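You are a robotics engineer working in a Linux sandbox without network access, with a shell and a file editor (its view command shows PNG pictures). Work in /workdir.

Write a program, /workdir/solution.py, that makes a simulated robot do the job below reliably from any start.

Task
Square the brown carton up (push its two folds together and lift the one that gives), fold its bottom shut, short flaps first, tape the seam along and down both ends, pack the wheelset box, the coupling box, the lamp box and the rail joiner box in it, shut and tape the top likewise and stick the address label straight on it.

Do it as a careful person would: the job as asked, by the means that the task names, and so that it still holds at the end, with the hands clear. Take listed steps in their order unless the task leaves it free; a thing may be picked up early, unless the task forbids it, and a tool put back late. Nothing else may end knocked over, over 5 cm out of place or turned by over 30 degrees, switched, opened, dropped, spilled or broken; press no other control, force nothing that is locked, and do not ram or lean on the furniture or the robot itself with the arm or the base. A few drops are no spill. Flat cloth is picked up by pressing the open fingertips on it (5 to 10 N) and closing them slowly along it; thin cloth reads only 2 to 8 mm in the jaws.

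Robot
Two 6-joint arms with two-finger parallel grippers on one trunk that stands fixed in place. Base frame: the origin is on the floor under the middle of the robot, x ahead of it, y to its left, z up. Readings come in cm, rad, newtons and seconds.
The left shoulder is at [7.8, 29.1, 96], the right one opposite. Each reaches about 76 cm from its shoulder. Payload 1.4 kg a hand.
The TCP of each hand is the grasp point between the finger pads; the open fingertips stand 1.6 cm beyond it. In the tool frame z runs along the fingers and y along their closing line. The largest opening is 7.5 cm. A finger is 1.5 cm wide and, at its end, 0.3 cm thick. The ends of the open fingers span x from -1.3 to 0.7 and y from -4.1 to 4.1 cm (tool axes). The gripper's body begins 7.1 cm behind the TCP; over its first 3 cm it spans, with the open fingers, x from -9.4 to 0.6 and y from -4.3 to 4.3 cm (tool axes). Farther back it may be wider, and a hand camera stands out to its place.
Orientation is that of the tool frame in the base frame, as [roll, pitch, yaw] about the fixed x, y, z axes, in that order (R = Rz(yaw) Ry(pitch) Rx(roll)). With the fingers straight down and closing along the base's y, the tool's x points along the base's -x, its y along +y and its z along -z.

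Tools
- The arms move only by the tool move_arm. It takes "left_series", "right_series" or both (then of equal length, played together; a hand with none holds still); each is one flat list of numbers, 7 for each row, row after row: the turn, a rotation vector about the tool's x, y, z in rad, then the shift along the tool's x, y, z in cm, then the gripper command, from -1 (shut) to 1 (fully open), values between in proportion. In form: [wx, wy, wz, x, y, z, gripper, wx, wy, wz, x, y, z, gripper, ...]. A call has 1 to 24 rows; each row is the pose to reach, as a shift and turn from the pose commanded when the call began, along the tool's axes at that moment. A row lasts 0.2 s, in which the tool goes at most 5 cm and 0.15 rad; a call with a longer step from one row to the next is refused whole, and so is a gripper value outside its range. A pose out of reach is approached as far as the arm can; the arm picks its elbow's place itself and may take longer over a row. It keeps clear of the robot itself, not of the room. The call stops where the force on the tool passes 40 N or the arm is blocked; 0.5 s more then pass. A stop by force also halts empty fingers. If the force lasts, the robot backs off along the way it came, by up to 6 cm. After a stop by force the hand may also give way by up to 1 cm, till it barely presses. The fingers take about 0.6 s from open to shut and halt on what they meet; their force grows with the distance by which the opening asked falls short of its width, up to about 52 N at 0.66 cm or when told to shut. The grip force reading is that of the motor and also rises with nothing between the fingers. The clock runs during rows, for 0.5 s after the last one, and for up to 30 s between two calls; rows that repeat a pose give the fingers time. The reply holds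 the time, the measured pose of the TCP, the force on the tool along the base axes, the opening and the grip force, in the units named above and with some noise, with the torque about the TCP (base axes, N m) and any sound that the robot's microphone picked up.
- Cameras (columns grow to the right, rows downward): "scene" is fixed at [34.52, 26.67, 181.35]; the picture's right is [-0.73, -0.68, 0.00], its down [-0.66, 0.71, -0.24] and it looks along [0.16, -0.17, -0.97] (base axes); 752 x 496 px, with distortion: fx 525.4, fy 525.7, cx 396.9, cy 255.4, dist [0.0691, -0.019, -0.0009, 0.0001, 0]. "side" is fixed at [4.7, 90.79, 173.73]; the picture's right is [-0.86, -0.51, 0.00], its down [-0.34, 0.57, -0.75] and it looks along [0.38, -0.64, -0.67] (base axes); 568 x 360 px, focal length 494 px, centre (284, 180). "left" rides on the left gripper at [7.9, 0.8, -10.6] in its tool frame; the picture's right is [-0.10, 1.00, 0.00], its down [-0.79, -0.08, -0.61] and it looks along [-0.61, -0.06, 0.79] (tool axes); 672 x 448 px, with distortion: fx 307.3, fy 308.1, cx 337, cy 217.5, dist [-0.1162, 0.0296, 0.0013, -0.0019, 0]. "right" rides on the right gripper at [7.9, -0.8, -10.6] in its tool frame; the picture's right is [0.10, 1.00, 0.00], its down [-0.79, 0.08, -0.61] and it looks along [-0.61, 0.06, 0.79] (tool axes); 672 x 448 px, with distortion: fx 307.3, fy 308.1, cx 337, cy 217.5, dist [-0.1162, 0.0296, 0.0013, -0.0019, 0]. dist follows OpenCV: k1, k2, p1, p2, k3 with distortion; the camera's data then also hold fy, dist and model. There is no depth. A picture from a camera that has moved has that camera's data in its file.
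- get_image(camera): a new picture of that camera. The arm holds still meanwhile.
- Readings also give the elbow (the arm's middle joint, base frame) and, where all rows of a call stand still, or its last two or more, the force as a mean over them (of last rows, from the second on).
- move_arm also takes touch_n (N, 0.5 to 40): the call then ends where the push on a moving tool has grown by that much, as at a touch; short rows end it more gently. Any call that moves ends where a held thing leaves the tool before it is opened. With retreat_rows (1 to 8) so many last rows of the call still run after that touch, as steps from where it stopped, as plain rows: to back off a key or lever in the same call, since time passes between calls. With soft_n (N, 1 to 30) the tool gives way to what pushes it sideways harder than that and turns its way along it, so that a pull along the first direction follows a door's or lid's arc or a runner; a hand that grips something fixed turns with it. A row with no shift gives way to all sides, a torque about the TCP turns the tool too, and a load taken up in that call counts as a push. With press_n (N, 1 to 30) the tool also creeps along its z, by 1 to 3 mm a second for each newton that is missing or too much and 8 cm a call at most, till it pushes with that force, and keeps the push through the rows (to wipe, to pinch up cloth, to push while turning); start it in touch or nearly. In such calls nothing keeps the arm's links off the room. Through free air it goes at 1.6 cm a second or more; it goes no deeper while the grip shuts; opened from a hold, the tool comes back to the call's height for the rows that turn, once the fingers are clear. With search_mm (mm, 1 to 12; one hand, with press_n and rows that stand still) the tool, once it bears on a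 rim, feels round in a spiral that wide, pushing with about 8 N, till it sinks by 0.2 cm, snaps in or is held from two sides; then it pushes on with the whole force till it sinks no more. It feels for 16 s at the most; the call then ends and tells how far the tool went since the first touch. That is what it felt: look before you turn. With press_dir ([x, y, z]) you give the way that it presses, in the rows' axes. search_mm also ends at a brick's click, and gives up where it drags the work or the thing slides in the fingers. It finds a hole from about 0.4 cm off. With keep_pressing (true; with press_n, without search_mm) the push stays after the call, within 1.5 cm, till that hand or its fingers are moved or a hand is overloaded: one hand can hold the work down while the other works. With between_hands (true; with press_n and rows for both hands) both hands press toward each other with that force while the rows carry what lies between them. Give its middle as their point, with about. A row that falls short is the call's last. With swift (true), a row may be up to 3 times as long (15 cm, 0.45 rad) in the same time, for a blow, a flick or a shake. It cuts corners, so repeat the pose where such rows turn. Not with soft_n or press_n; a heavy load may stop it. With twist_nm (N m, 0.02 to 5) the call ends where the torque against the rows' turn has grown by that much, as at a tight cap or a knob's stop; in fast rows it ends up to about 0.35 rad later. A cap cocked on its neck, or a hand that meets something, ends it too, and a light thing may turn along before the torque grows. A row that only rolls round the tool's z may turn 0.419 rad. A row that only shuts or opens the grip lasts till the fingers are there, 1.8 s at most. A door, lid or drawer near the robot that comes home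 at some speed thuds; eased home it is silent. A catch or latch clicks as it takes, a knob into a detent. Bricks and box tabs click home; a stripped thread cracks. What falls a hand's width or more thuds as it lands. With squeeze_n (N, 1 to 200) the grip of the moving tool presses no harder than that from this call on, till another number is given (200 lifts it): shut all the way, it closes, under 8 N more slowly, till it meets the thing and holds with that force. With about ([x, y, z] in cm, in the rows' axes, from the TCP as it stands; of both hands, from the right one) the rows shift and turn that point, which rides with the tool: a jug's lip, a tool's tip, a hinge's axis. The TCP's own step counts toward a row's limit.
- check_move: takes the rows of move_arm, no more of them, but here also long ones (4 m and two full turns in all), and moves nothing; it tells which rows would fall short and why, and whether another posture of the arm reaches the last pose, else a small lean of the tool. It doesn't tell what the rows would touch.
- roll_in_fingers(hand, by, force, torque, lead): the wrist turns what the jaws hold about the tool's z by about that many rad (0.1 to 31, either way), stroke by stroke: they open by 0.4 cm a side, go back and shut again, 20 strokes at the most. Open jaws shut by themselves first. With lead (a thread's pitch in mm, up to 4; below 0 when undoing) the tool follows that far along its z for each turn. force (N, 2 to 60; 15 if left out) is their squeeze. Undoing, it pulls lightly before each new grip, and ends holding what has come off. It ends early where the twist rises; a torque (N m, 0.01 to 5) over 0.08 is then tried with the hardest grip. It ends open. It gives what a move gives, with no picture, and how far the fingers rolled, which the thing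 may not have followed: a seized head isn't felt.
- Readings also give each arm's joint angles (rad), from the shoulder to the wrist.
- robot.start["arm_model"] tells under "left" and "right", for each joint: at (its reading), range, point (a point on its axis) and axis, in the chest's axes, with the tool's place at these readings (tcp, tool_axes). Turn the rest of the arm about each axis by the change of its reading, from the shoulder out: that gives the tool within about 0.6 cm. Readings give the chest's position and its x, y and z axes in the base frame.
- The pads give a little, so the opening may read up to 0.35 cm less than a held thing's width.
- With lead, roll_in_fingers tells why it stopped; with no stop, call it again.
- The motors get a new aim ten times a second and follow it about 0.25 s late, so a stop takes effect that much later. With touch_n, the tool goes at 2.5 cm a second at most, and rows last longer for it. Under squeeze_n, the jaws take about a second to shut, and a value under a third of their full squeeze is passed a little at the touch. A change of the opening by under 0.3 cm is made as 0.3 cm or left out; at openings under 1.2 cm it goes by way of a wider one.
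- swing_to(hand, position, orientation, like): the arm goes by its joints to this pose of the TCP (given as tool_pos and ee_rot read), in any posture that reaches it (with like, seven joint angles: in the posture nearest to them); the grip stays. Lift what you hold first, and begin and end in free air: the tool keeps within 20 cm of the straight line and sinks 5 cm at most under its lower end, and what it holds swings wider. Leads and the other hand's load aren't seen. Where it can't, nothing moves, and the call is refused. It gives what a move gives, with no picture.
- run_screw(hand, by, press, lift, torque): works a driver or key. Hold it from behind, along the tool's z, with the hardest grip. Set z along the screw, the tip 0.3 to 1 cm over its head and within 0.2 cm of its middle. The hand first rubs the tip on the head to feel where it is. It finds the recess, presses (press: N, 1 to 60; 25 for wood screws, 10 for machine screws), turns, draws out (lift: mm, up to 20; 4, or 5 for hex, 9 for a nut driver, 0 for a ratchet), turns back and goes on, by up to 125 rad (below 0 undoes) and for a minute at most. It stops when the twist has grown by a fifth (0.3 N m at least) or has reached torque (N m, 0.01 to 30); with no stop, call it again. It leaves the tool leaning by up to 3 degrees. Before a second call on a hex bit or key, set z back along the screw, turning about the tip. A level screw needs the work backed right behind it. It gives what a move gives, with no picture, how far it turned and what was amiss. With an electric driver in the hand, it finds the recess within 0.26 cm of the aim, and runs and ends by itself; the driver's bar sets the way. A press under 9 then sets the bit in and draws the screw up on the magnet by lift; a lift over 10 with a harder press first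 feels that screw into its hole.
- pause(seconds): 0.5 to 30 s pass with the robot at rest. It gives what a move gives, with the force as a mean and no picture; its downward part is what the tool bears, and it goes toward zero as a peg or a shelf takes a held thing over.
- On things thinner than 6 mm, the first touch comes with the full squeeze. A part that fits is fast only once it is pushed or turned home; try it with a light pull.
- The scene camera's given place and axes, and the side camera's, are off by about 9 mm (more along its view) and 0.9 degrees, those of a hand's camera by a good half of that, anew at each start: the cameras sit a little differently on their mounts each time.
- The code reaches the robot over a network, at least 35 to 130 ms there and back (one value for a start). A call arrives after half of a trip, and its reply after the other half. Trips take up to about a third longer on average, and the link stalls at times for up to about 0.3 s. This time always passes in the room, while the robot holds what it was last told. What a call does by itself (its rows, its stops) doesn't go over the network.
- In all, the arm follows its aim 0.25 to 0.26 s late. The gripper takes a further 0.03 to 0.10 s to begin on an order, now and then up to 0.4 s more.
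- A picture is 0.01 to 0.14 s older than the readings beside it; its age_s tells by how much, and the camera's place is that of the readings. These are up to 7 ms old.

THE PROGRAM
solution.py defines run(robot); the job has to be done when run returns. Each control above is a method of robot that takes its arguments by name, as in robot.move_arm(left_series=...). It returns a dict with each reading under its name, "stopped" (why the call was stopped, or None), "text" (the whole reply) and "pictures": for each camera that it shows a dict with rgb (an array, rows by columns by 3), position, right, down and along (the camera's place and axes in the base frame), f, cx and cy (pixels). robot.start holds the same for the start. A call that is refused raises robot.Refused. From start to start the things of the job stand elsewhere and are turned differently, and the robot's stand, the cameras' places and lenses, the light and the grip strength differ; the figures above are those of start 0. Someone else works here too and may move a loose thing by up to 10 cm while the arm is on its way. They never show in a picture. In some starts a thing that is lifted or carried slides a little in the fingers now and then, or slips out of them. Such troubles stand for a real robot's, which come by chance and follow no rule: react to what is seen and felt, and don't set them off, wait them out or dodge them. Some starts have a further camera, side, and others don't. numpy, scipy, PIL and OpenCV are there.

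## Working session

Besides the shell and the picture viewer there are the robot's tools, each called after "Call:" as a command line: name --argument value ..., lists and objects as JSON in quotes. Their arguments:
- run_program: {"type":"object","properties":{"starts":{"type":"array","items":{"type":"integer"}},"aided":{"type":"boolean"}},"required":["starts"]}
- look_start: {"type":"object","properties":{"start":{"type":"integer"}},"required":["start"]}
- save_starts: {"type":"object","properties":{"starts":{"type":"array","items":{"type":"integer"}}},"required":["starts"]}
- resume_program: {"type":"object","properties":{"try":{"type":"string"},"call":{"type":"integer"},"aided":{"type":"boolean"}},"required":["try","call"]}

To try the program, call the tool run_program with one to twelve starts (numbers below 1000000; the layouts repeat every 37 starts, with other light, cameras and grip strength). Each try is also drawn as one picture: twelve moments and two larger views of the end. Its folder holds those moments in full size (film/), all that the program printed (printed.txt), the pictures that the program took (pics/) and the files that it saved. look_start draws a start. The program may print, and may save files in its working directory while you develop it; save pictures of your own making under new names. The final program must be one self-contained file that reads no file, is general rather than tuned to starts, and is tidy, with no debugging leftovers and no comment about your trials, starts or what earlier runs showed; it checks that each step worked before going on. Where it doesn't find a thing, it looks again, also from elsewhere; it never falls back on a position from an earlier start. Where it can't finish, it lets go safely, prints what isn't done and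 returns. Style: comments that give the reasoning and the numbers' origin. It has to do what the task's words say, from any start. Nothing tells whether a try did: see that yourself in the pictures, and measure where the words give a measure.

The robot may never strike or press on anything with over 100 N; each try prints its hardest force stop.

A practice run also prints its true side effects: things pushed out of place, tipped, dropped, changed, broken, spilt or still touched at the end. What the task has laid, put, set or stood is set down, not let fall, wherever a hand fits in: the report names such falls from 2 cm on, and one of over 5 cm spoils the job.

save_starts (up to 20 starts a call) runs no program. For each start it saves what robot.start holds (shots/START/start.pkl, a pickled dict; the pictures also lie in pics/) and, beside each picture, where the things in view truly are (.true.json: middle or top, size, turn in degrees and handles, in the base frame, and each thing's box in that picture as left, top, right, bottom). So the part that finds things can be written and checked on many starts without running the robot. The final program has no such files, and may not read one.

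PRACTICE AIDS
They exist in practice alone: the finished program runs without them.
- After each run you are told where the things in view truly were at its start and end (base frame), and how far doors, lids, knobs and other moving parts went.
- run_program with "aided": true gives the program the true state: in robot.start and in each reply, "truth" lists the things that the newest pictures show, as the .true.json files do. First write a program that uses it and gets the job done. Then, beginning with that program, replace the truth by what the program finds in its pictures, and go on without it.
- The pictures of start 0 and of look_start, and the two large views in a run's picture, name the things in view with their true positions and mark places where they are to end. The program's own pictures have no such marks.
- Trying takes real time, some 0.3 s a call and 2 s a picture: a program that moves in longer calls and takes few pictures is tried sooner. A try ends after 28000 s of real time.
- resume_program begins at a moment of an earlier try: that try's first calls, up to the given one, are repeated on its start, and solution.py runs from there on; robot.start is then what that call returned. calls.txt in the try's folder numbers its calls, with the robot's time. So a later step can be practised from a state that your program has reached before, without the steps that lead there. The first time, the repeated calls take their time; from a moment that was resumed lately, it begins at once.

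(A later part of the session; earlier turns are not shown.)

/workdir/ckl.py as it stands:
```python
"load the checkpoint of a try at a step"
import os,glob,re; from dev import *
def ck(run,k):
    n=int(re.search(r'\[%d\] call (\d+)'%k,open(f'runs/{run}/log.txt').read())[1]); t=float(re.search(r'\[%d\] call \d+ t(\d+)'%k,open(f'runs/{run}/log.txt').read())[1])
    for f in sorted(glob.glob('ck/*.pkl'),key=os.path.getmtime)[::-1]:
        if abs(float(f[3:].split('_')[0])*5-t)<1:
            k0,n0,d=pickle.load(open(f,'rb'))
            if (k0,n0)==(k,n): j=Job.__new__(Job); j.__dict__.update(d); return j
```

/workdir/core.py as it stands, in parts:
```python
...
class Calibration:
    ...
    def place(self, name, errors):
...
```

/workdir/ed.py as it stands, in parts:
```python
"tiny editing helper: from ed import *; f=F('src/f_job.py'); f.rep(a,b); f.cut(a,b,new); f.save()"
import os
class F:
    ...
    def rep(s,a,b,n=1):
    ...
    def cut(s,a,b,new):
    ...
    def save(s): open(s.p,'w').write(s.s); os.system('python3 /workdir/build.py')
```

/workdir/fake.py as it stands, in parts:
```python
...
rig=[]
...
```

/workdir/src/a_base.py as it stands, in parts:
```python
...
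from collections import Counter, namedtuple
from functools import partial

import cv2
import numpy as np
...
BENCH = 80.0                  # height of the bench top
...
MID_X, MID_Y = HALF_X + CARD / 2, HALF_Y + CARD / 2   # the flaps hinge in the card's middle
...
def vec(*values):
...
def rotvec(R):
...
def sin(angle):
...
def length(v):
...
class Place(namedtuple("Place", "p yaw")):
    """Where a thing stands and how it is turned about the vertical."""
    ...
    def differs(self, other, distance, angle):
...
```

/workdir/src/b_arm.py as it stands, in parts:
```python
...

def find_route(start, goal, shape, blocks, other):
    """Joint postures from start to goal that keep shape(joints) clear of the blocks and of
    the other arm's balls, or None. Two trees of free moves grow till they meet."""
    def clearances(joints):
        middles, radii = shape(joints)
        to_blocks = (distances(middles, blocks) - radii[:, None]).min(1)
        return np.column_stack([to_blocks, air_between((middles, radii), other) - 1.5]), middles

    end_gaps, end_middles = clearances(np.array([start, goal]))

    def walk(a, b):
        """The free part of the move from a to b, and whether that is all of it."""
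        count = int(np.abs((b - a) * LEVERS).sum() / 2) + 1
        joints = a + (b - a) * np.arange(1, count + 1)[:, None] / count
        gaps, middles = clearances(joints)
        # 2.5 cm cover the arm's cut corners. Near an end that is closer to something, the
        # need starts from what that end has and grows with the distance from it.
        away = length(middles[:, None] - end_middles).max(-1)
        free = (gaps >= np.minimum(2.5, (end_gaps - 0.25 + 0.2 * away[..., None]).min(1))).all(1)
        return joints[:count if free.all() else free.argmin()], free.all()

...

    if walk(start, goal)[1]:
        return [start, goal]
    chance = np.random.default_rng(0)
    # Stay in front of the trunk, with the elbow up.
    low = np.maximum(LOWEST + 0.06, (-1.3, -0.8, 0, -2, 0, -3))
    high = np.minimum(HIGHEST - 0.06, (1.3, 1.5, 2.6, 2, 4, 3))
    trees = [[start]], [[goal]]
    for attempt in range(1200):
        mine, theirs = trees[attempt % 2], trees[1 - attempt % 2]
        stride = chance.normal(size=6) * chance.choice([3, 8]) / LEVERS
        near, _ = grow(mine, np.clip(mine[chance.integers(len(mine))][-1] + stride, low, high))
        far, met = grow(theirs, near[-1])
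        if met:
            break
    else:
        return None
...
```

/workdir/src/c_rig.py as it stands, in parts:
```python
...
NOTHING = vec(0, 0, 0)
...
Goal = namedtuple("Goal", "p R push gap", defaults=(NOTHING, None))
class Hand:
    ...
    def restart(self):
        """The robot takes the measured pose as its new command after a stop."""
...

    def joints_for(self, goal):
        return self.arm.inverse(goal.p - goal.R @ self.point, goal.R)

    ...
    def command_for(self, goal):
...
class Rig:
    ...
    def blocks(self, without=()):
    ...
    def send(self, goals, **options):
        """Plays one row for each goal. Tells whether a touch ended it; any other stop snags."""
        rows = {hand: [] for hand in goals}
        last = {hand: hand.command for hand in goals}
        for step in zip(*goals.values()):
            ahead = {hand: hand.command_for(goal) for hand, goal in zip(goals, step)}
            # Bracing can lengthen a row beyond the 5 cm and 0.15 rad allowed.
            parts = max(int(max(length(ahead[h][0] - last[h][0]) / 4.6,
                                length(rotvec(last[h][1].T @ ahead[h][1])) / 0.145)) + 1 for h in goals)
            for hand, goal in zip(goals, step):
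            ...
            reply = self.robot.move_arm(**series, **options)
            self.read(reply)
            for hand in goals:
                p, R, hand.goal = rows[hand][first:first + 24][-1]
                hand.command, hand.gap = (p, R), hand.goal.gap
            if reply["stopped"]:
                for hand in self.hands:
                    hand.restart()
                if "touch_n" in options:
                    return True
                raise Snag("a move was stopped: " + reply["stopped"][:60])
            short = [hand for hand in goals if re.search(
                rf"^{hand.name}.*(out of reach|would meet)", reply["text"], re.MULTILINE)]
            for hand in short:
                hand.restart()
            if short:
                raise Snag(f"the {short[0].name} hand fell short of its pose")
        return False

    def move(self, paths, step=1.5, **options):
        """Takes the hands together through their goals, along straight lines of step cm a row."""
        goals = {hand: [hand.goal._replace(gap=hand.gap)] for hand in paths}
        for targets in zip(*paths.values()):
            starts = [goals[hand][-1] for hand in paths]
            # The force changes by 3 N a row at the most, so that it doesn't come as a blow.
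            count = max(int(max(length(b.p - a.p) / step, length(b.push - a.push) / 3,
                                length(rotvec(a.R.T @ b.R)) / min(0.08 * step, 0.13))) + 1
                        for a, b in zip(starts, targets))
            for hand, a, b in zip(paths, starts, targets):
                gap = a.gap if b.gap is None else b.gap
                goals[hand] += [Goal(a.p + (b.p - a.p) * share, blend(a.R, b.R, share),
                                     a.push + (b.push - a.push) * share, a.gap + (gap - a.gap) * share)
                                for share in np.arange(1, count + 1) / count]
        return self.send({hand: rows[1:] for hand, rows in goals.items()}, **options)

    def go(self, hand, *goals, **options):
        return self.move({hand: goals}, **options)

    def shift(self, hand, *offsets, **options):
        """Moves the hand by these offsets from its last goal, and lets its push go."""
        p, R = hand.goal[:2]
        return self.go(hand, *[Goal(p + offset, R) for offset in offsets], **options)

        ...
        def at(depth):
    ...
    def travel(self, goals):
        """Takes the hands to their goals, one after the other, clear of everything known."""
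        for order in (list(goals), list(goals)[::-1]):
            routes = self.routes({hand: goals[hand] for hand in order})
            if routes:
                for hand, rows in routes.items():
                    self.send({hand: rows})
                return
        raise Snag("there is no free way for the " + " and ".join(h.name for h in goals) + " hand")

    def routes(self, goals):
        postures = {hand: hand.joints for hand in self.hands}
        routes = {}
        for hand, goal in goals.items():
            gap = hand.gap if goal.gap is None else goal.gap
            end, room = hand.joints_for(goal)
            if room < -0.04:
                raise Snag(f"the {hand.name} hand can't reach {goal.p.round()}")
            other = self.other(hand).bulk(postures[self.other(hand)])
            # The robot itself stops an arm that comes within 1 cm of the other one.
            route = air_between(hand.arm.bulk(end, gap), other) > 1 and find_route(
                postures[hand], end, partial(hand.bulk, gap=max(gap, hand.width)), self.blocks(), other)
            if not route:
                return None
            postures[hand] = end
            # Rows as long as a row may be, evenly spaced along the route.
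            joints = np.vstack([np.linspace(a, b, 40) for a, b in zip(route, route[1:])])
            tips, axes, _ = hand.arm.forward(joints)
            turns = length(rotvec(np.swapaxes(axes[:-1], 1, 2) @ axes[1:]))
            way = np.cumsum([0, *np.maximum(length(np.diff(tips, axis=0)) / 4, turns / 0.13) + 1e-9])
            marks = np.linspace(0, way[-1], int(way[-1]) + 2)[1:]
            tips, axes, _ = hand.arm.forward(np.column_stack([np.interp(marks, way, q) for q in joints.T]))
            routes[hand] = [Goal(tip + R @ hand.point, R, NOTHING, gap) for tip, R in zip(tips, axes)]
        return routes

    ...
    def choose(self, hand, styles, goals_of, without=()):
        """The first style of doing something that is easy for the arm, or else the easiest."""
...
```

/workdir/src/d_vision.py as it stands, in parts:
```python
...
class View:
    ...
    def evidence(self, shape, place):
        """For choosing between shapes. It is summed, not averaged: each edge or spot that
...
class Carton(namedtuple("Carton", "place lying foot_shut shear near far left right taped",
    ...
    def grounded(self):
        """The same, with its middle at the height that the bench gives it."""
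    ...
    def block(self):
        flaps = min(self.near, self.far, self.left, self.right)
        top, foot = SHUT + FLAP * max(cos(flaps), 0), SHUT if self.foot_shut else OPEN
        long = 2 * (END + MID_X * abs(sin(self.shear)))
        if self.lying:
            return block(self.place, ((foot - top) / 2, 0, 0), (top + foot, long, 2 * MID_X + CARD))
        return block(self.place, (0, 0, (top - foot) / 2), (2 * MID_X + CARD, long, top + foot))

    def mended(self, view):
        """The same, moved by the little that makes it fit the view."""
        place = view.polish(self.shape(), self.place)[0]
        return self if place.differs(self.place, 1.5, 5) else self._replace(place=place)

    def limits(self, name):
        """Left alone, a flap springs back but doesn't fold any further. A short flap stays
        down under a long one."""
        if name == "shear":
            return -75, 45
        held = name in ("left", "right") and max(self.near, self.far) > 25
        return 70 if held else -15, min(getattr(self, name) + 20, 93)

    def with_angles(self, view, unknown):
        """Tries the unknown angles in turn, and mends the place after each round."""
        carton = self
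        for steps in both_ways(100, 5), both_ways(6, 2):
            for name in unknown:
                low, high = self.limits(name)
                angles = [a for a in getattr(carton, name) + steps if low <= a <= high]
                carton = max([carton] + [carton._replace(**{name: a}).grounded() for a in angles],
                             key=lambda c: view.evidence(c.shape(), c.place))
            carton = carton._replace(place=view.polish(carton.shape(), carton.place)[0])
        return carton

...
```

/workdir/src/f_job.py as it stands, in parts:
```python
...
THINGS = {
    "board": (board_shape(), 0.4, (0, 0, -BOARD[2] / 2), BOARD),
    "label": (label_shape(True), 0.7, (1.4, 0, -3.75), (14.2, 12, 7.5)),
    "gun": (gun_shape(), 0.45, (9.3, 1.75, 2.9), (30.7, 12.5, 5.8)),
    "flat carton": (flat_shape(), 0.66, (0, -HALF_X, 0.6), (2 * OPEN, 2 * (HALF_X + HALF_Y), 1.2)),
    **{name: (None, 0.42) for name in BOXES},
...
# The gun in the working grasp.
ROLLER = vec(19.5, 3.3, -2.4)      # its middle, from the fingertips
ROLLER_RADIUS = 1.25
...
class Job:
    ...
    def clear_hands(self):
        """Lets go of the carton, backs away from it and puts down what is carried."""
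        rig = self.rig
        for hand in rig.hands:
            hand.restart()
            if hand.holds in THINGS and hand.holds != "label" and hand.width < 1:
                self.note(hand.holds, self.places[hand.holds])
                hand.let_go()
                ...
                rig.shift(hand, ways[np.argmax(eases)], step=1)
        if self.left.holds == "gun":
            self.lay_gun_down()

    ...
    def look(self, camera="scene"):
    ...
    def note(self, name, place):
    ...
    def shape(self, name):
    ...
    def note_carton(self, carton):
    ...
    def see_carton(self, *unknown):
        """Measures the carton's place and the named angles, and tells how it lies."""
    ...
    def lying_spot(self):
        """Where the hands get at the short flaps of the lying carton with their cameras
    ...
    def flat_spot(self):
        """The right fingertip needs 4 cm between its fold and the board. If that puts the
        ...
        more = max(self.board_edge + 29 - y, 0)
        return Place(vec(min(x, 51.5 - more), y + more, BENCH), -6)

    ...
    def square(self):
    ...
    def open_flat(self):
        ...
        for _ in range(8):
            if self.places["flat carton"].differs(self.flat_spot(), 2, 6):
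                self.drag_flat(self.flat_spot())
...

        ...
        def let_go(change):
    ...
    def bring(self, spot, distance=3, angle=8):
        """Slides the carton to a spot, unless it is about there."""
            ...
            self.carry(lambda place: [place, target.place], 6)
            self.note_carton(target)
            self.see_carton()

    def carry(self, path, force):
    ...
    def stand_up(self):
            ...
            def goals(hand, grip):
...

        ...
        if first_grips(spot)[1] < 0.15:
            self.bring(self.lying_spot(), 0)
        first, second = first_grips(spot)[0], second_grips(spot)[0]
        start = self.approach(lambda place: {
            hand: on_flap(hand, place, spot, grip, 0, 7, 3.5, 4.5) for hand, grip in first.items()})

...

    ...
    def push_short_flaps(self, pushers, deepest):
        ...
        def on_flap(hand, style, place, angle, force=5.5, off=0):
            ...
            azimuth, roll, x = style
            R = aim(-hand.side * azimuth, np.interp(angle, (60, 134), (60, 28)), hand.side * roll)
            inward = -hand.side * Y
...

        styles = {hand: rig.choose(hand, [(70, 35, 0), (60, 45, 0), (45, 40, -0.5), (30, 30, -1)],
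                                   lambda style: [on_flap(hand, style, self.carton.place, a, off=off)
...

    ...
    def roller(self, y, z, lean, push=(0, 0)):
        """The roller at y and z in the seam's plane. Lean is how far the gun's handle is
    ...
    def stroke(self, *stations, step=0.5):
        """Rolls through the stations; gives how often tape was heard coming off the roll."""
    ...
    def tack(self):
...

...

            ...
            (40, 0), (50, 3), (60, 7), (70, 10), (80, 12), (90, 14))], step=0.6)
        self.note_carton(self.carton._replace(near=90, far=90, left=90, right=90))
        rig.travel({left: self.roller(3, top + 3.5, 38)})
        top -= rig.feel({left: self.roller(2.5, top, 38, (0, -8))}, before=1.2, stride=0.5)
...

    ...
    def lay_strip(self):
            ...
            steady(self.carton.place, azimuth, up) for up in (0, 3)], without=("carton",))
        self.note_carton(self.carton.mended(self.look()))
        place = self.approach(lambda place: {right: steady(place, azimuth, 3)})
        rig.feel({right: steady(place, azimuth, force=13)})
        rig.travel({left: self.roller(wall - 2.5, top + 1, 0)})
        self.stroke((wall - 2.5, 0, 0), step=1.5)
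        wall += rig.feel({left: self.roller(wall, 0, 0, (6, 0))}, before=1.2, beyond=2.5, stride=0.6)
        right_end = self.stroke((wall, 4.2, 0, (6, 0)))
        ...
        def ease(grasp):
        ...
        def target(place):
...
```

```bash
cd /workdir; cat > e.py <<'E'
from ed import *
f=F('src/b_arm.py')
f.rep("def find_route(start, goal, shape, blocks, other):","def find_route(start, goal, shape, blocks, other, margin):")
f.rep('''keep shape(joints) clear of the blocks and of
    the other arm's balls, or None.''','''keep shape(joints) a margin from the blocks and
    the other arm's balls, or None.''')
f.rep('''        # 2.5 cm cover the arm's cut corners. Near an end that is closer to something, the
        # need starts from what that end has and grows with the distance from it.''','''        # Near an end that is closer to something than the margin, the need starts from
        # what that end has and grows with the distance from it.''')
f.rep("np.minimum(2.5, (end_gaps - 0.25 + 0.2 * away[..., None]).min(1))","np.minimum(margin, (end_gaps - 0.25 + margin * away[..., None] / 12).min(1))")
f.rep("for attempt in range(1200):","for attempt in range(400):")
f.save()
f=F('src/c_rig.py')
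f.rep('''    def joints_for(self, goal):''','''    def recover_command(self):
        """A hand that was bearing on something springs away after a stop, so its reading
        was not its command. In free air the two agree, but for some millimetres."""
        p, R = self.command_for(Goal(self.p, self.R))
        if length(p - self.command[0]) > 0.6 or length(rotvec(R.T @ self.command[1])) > 0.035:
            self.command, self.goal = (p, R), Goal(self.p, self.R)

    def joints_for(self, goal):''')
f.rep('''"""Plays one row for each goal. Tells whether a touch ended it; any other stop snags."""''','''"""Plays one row for each goal."""''')
f.rep('''                if "touch_n" in options:
                    return True
''','')
f.rep('''fell short of its pose")
        return False
''','''fell short of its pose")
''')
f.rep("        return self.send({hand: rows[1:]","        self.send({hand: rows[1:]")
f.rep("        return self.move({hand: goals}, **options)","        self.move({hand: goals}, **options)")
f.rep("        return self.go(hand, *[Goal(p + offset","        self.go(hand, *[Goal(p + offset")
f.rep('''        for order in (list(goals), list(goals)[::-1]):
            routes = self.routes({hand: goals[hand] for hand in order})
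''','''        # 2.5 cm cover the arm's errors and cut corners with ease, 1.2 cm will just do.
        for margin, order in product((2.5, 1.2), permutations(goals)):
            routes = self.routes({hand: goals[hand] for hand in order}, margin)
''')
f.rep("def routes(self, goals):","def routes(self, goals, margin):")
f.rep("gap=max(gap, hand.width)), self.blocks(), other)","gap=max(gap, hand.width)), self.blocks(), other, margin)")
f.save()
f=F('src/a_base.py')
f.rep("from functools import partial\n","from functools import partial\nfrom itertools import permutations, product\n")
f.save()
f=F('src/d_vision.py')
f.rep('''        held = name in ("left", "right")''','''        if self.lying:
            return 0, 0
        held = name in ("left", "right")''')
f.rep('''                carton = max([carton] + [carton._replace(**{name: a}).grounded() for a in angles],
                             key=lambda c: view.evidence(c.shape(), c.place))''','''                carton = max([carton] + [carton.bent(name, a) for a in angles],
                             key=lambda c: view.evidence(c.shape(), c.place))''')
f.rep('''    def with_angles(self''','''    def bent(self, name, angle):
        """The same with one angle changed. The upper wall, which shows best, stays put."""
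        shift = MID_X * (sin(self.shear) - sin(angle)) if self.lying and name == "shear" else 0
        return self._replace(place=Place(self.place.at(0, shift, 0), self.place.yaw), **{name: angle}).grounded()

    def with_angles(self''')
f.rep("place.differs(self.place, 1.5, 5)","place.differs(self.place, 2.5, 5)")
f.save()
f=F('src/f_job.py')
f.rep("ROLLER = vec(19.5, 3.3, -2.4)      # its middle","ROLLER = vec(19.5, 3.3, -2.65)     # its middle")
f.cut('''        rig = self.rig
        for hand in rig.hands:
            hand.restart()''','''        if self.left.holds == "gun":''','''        rig, eased = self.rig, {}
        for hand in rig.hands:
            if hand.holds in THINGS and hand.holds != "label" and hand.width < 1:
                self.note(hand.holds, self.places[hand.holds])
                hand.let_go()
            on_card = not hand.holds and hand.gap == 0 and hand.width > 0.12
            eased[hand] = [Goal(hand.p, hand.R, gap=hand.width + 1.5 if on_card else hand.gap)] * 3
        rig.send(eased)
        way_out, self.way_out = self.way_out, []
        above = [goal for goal in way_out if goal.p[2] > self.left.p[2]]
        if above:
            rig.go(self.left, *above)
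        for hand in rig.hands:
            # The best of some short ways: back along the fingers, up, or out to either side.
            ways = [NOTHING] + [4 * way + 2 * Z for way in (-hand.R[:, 2], Z, Y, -Y, -X)]
            rig.shift(hand, max(ways, key=lambda way: rig.ease(hand, [Goal(hand.p + way, hand.R)])), step=1)
            hand.recover_command()
''')
f.rep('''        return Place(vec(min(x, 51.5 - more), y + more, BENCH), -6)''','''        return Place(vec(min(x, 51.5 - more), y + more, BENCH), min(more, 5) - 6)''')
f.rep('''differs(self.flat_spot(), 2, 6)''','''differs(self.flat_spot(), 2, 4)''')
f.rep('''            self.note_carton(target)
            self.see_carton()
''','''            self.note_carton(target)
            self.see_carton(*() if target.foot_shut else ["shear"])
''')
f.rep('''            self.bring(self.lying_spot(), 0)
''','''            self.bring(self.lying_spot(), 0)
        if self.carton.shear < -6:
            self.square()
''')
f.rep("place, spot, grip, 0, 7, 3.5, 4.5)","place, spot, grip, 0, 8, 4.5, 4.5)")
f.rep("np.interp(angle, (60, 134), (60, 28))","np.interp(angle, (60, 134), (60, 34))")
f.rep("[(70, 35, 0), (60, 45, 0), (45, 40, -0.5), (30, 30, -1)]","[(54, 50, 0), (50, 45, 0.3), (46, 48, 0.2)]")
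f.rep('''        styles = {hand: rig.choose(hand, [(54''','''        # Only these slants keep the hand between the long flaps and off the end wall.
        styles = {hand: rig.choose(hand, [(54''')
f.rep('''        self.note_carton(self.carton._replace(near=90, far=90, left=90, right=90))
''','''        # Under this load the carton may sway on its open flaps, and the tape only takes
        # within 1.4 cm of the seam.
        self.note_carton(self.carton._replace(near=90, far=90, left=90, right=90).mended(self.look()))
''')
f.rep('''        rig.travel({left: self.roller(wall - 2.5, top + 1, 0)})
        self.stroke((wall - 2.5, 0, 0), step=1.5)
''','''        self.note_carton(self.carton.mended(self.look()))
        rig.travel({left: self.roller(wall - 2, top + 1, 15)})   # leaning, the roll clears the right arm
        self.stroke((wall - 2, 3, 12), (wall - 2.2, 0, 0), step=1.5)
''')
f.save()
E
python3 e.py; python3 build.py
(OMP_NUM_THREADS=1 python3 fake.py 30 21 14 > d0.txt 2>&1 &  OMP_NUM_THREADS=1 python3 fake.py 25 10 16 > d1.txt 2>&1; wait); cat d0.txt d1.txt
```

```text
30 calls 375 rows 4108 43s carry:l ease 0.4
21 calls 383 rows 4278 53s easiest:l ease 0.5 easiest:r ease 0.2 easiest:l ease 0.5 easiest:r ease 0.2 [3](-0.09, 'r', 'D', 'travel') [3]body(-0.6, 'r', 'travel') carry:l ease -0.0 [8](-0.0, 'l', 'D', 'follow') hand_over:l ease 0.2 hand_over:l ease 0.0 carry:l ease -0.0 push_short_flaps:l ease 0.4
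14 calls 383 rows 4194 42s easiest:l ease 0.0 carry:l ease 0.4
25 calls 375 rows 4093 40s carry:l ease 0.4 slide_gun:l ease -1.2
10 calls 376 rows 4135 39s hand_over:l ease 0.2 hand_over:l ease -0.0 carry:l ease 0.4
16 calls 383 rows 4199 44s easiest:l ease -0.1 carry:l ease 0.4
```

```bash
cd /workdir; ls; wc -l src/*.py core.py
```

```text
__pycache__
aik.py
build.py
ck
ckl.py
core.py
crop.py
d0.txt
d1.txt
dev.py
dry0.txt
dry1.txt
e.py
e1.py
ed.py
fake.py
fitk.py
geo.py
gt.pkl
kin.py
last.sh
layouts.pkl
lib.py
model.pkl
mont.py
pics
plan.py
r1.py
reach1.py
reach2.py
reach3.py
reach4.py
reach5.py
runs
s1.py
s2.py
s3.py
s4.py
s5.py
s6.py
shots
solution.py
solution_dev.py
src
src_bak_ctx7
start0
states
steps.py
t1.py
t_ba.py
t_ba2.py
t_ba3.py
t_bar.py
t_body.py
t_body2.py
t_bx.py
t_cal.py
t_cal2.py
t_cal3.py
t_cf.py
t_cf2.py
t_cf3.py
t_cf4.py
t_depth.py
t_flat.py
t_gt.py
t_gt2.py
t_lay.py
t_ov.py
t_pk.py
t_pk2.py
t_pose.py
t_pose2.py
t_pose3.py
t_rol.py
t_sf.py
t_show.py
t_static.py
t_su.py
t_tab.py
t_w.py
t_x.py
tab.py
tab2.py
tab3.py
tab4.py
tops.py
tr.py
util.py
v
vis.py
x1.py
x2.py
x3.py
x4.py
x5.py
   144 src/a_base.py
   173 src/b_arm.py
   270 src/c_rig.py
   416 src/d_vision.py
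   121 src/e_calib.py
  1080 src/f_job.py
  2204 core.py
  4408 total
```

```bash
cd /workdir; cat dev.py; cat solution.py; cat build.py
```

```text
"""Development harness: checkpoints, truth comparison, optional truth override."""
import os, sys, pickle, time, traceback, numpy as np
import core
from core import *
np.set_printoptions(precision=1,suppress=True,linewidth=200)
class Tap:
    "counts calls, keeps the newest truth"
    def __init__(s,robot): s.r=robot; s.start=robot.start; s.n=0; s.T={}; s.fresh={}; s.t=robot.start.get('t',0); s.last=robot.start; s.take(robot.start)
    def take(s,r):
        t=r.get('truth')
        if t is not None:
            things={x['name'].replace('brown carton ',''):x for x in (t.get('things',[]) if isinstance(t,dict) else t)}
            s.T.update(things); s.fresh=things
        if 'left_tool_pos' in r: s.last=r; s.t=r['t']
    def __getattr__(s,k):
        f=getattr(s.r,k)
        if k=='Refused': return f
        def call(**kw):
            r=f(**kw); s.n+=1; s.take(r)
            if k=='get_image': s.pic=r['pictures'][kw['camera']]
            else:
                odd=[l[:110] for l in r['text'].split('\n') if not l.startswith(('t:','left_','right_','chest','heard: rip','heard: snap','stops so far')) and 'joints allow' not in l and l.strip()]
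                if odd: print('   !!',s.n,odd)
            return r
        return call
def true_carton(T,like):
    "Carton from the listed parts, in the attitude of `like`"
    ang=lambda n:T[n]['now'] if n in T else None
    th=next((T[n]['now'] for n in('left wall','right wall') if n in T),None)
    if th is None: th=180-T['back wall']['now'] if 'back wall' in T else 90
    u,v,w=Y,Z,X; d=-u*cos(th)+v*sin(th); P=[];W=[]
    mids={'front':-d*MID_X,'back':d*MID_X,'left':u*MID_Y,'right':-u*MID_Y}
    for k,m in mids.items():
        n='brown carton' if k=='front' else k+' wall'
        if n in T: P.append(m); W.append(T[n]['centre'])
        for e,sg in(('bottom',-1),('top',1)):
            n=f'{k} {e} flap'
            if n in T: P.append(m+w*sg*(4.6 if k in('front','back') else 4.25)); W.append(T[n]['pivot'])
    if len(P)<3: return None
    P,W=np.array(P),np.array(W,float); R=Rotation.align_vectors(W-W.mean(0),P-P.mean(0))[0].as_matrix(); c=W.mean(0)-R@P.mean(0)
    yaw=bearing(R@u)-90; Q=rz(yaw); own=Q@ry(-90) if like.lying else Q
    e='top' if like.foot_shut else 'bottom'; sg=1 if e=='top' else -1
    tilt=np.degrees(np.arccos(np.clip((R@w*sg)@own[:,2],-1,1))); bk=(R@v)@own[:,0]>0
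    f=lambda k,old:T.get(f'{k} {e} flap',{'now':np.nan})['now']
    return Carton(Place(c,yaw),like.lying,like.foot_shut,(th-90)*(1 if bk else -1),f('front' if bk else 'back',like.near),f('back' if bk else 'front',like.far),f('left',like.left),f('right',like.right)),tilt
def brief(c): return '%s %.0f s%.0f n%.0f f%.0f l%.0f r%.0f'%(c.place.p,c.place.yaw,*c[3:8])
TRUE={'board':'spares board','label':'address label','gun':'red tape gun','flat carton':'brown carton'}
class Dev(Job):
    override=False; verbose=True
    def look(s,camera='scene'):
        v=super().look(camera); r=s.robot
        pickle.dump(dict(n=r.n,camera=camera,picture=r.pic,truth=r.fresh,covers=v.covers,eye=v.eye,axes=v.axes,errors=s.errors,joints={h.name:h.joints for h in s.rig.hands},carton=s.carton,places=dict(s.places),stage=getattr(s,'stage',''),by=traceback.extract_stack()[-2].name,
                         hands={h.name:(h.tip,h.R,h.width) for h in s.rig.hands}),open('look_%03d.pkl'%r.n,'wb'))
        return v
    def calibrate(s,scene):
        super().calibrate(scene); T=s.robot.T; E=[]
        for k,p in s.places.items():
            t=T.get(TRUE.get(k,k))
            if t: E.append((p.p-(t['handles'][0] if k=='gun' else t['centre']))[:2])
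        print('## calibrated: things off',np.mean(E,0),'sd',np.std(E,0),'zeros',*[np.degrees(s.errors[h][:6]).round().astype(int) for h in('left','right')])
    def clear_hands(s): print('   snag at call',s.robot.n); super().clear_hands()
    def note(s,name,place):
        super().note(name,place); t=s.robot.fresh.get(TRUE.get(name,name))
        if t and s.verbose and traceback.extract_stack()[-2].name=='spot':
            p=t['handles'][0] if name=='gun' else t['centre']; print('   ',name,place.p[:2],round(place.yaw),'err',(place.p-p)[:2])
    def see_carton(s,*unknown):
        like=s.carton
        try: super().see_carton(*unknown); like=s.carton
        except Snag as e:
            if not s.override: raise
            print('   VISION',e)
        t=true_carton(s.robot.fresh,like)
        if t:
            print('   ',s.robot.n,'true',brief(t[0]),'tilt %.0f'%t[1],'| err',(s.carton.place.p-t[0].place.p)[:2],'%.0f'%(s.carton.place.yaw-t[0].place.yaw),*['%s%+.0f'%(k[0],getattr(s.carton,k)-getattr(t[0],k)) for k in unknown])
            if s.override:
                if t[1]>12: raise Snag('wrong attitude')
                if s.carton.place.differs(t[0].grounded().place,.8,3): s.note_carton(s.carton._replace(place=t[0].place))
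                s.note_carton(s.carton._replace(**{k:getattr(t[0],k) for k in unknown if np.isfinite(getattr(t[0],k))}))
LOG=[]
def _send(rig,goals,_orig=Rig.send,**kw):
    h0=Counter(rig.heard)
    try: return _orig(rig,goals,**kw)
    finally:
        tap=rig.robot
        if isinstance(tap,Tap):
            by=[f for f in traceback.extract_stack()[:-1] if f.name not in('move','go','shift','grip','follow','fold','stroke','squeeze','settle')]
            rec=dict(n=tap.n,by=f'{by[-1].name}:{by[-1].lineno}',heard=dict(rig.heard-h0),T=dict(tap.fresh),t=tap.t,carton=getattr(rig,'job',None) and rig.job.carton,
                hands={h.name[0]:dict(goal=goals[h][-1] if h in goals else None,p=h.p,R=h.R,tip=h.tip,cmd=h.command,w=h.width,F=vec(*tap.last[h.name+'_ft_force'])) for h in rig.hands})
            with open('trace.pkl','ab') as f: pickle.dump(rec,f)
Rig.send=_send
def key(r): return np.r_[r['t']*.2,r['left_tool_pos'],r['right_tool_pos']]
class Log:
    "everything goes to log.txt; only snags reach the tool's reply"
    def __init__(s): s.f=open('log.txt','w'); s.out=sys.stdout; s.line=''; s.stage=''
    def write(s,t):
        s.f.write(t); s.f.flush(); s.line+=t
        while '\n' in s.line:
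            l,s.line=s.line.split('\n',1)
            if l.startswith('['): s.stage=l.split(']')[0]+']'
            if l.startswith(('Once','FAILED','end','While','##')): s.out.write(s.stage+' '+l.replace('Once more, since ','')[:220]+'\n')
    def flush(s): pass
def go(robot,*a,**k):
    sys.stdout=log=Log()
    try: go_(robot,*a,**k)
    finally: sys.stdout=log.out
def go_(robot,cls=Dev,until=None,first=None):
    tap=Tap(robot); job=cls(tap); k0=0; t0=time.time()
    if robot.start['t']>0:
        f=min(os.listdir('/workdir/ck'),key=lambda f:length(vec(*map(float,f[:-4].split('_')))-key(robot.start))-1e-10*(os.path.getmtime('/workdir/ck/'+f)-1.79e9))
        k0,tap.n,d=pickle.load(open('/workdir/ck/'+f,'rb')); d['robot']=d['rig'].robot=tap; job.__dict__.update(d)
    job.rig.job=job
    for h in job.rig.hands:
        if not hasattr(h,'holds'): h.take(None,(),None)
    for k,(name,step) in enumerate(job.steps()):
        if k<k0: continue
        if k==until: break
        if k>k0:
            job.rig.pause(.5); job.rig.robot=job.rig.job=None; d={a:b for a,b in job.__dict__.items() if a!='robot'}
            pickle.dump((k,tap.n,d),open('/workdir/ck/'+'_'.join('%.2f'%x for x in key(tap.last))+'.pkl','wb')); job.rig.robot=tap; job.rig.job=job
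        print(f'[{k}] call {tap.n} t{tap.t:.0f} {name}'); job.stage=name
        try: job.attempt(step) if hasattr(job,'attempt') else step()
        except Exception as e:
            print('FAILED at call',tap.n,repr(e),[f'{f.name}:{f.lineno}' for f in traceback.extract_tb(e.__traceback__)[1:]])
            if hasattr(job,'give_up'): job.give_up()
            traceback.print_exc(file=sys.stdout); job.look(); job.look('left'); job.look('right')
            t=job.carton and true_carton(tap.T,job.carton)
            if t: print('true',brief(t[0]),t[1])
            break
    print('end call',tap.n,'t',tap.t,'real %.0f s'%(time.time()-t0))
import sys; sys.path.insert(0,'/workdir')
import dev
def run(robot): dev.go(robot)
import glob
open('/workdir/core.py','w').write(''.join(open(f).read() for f in sorted(glob.glob('/workdir/src/[a-z]_*.py'))))
```

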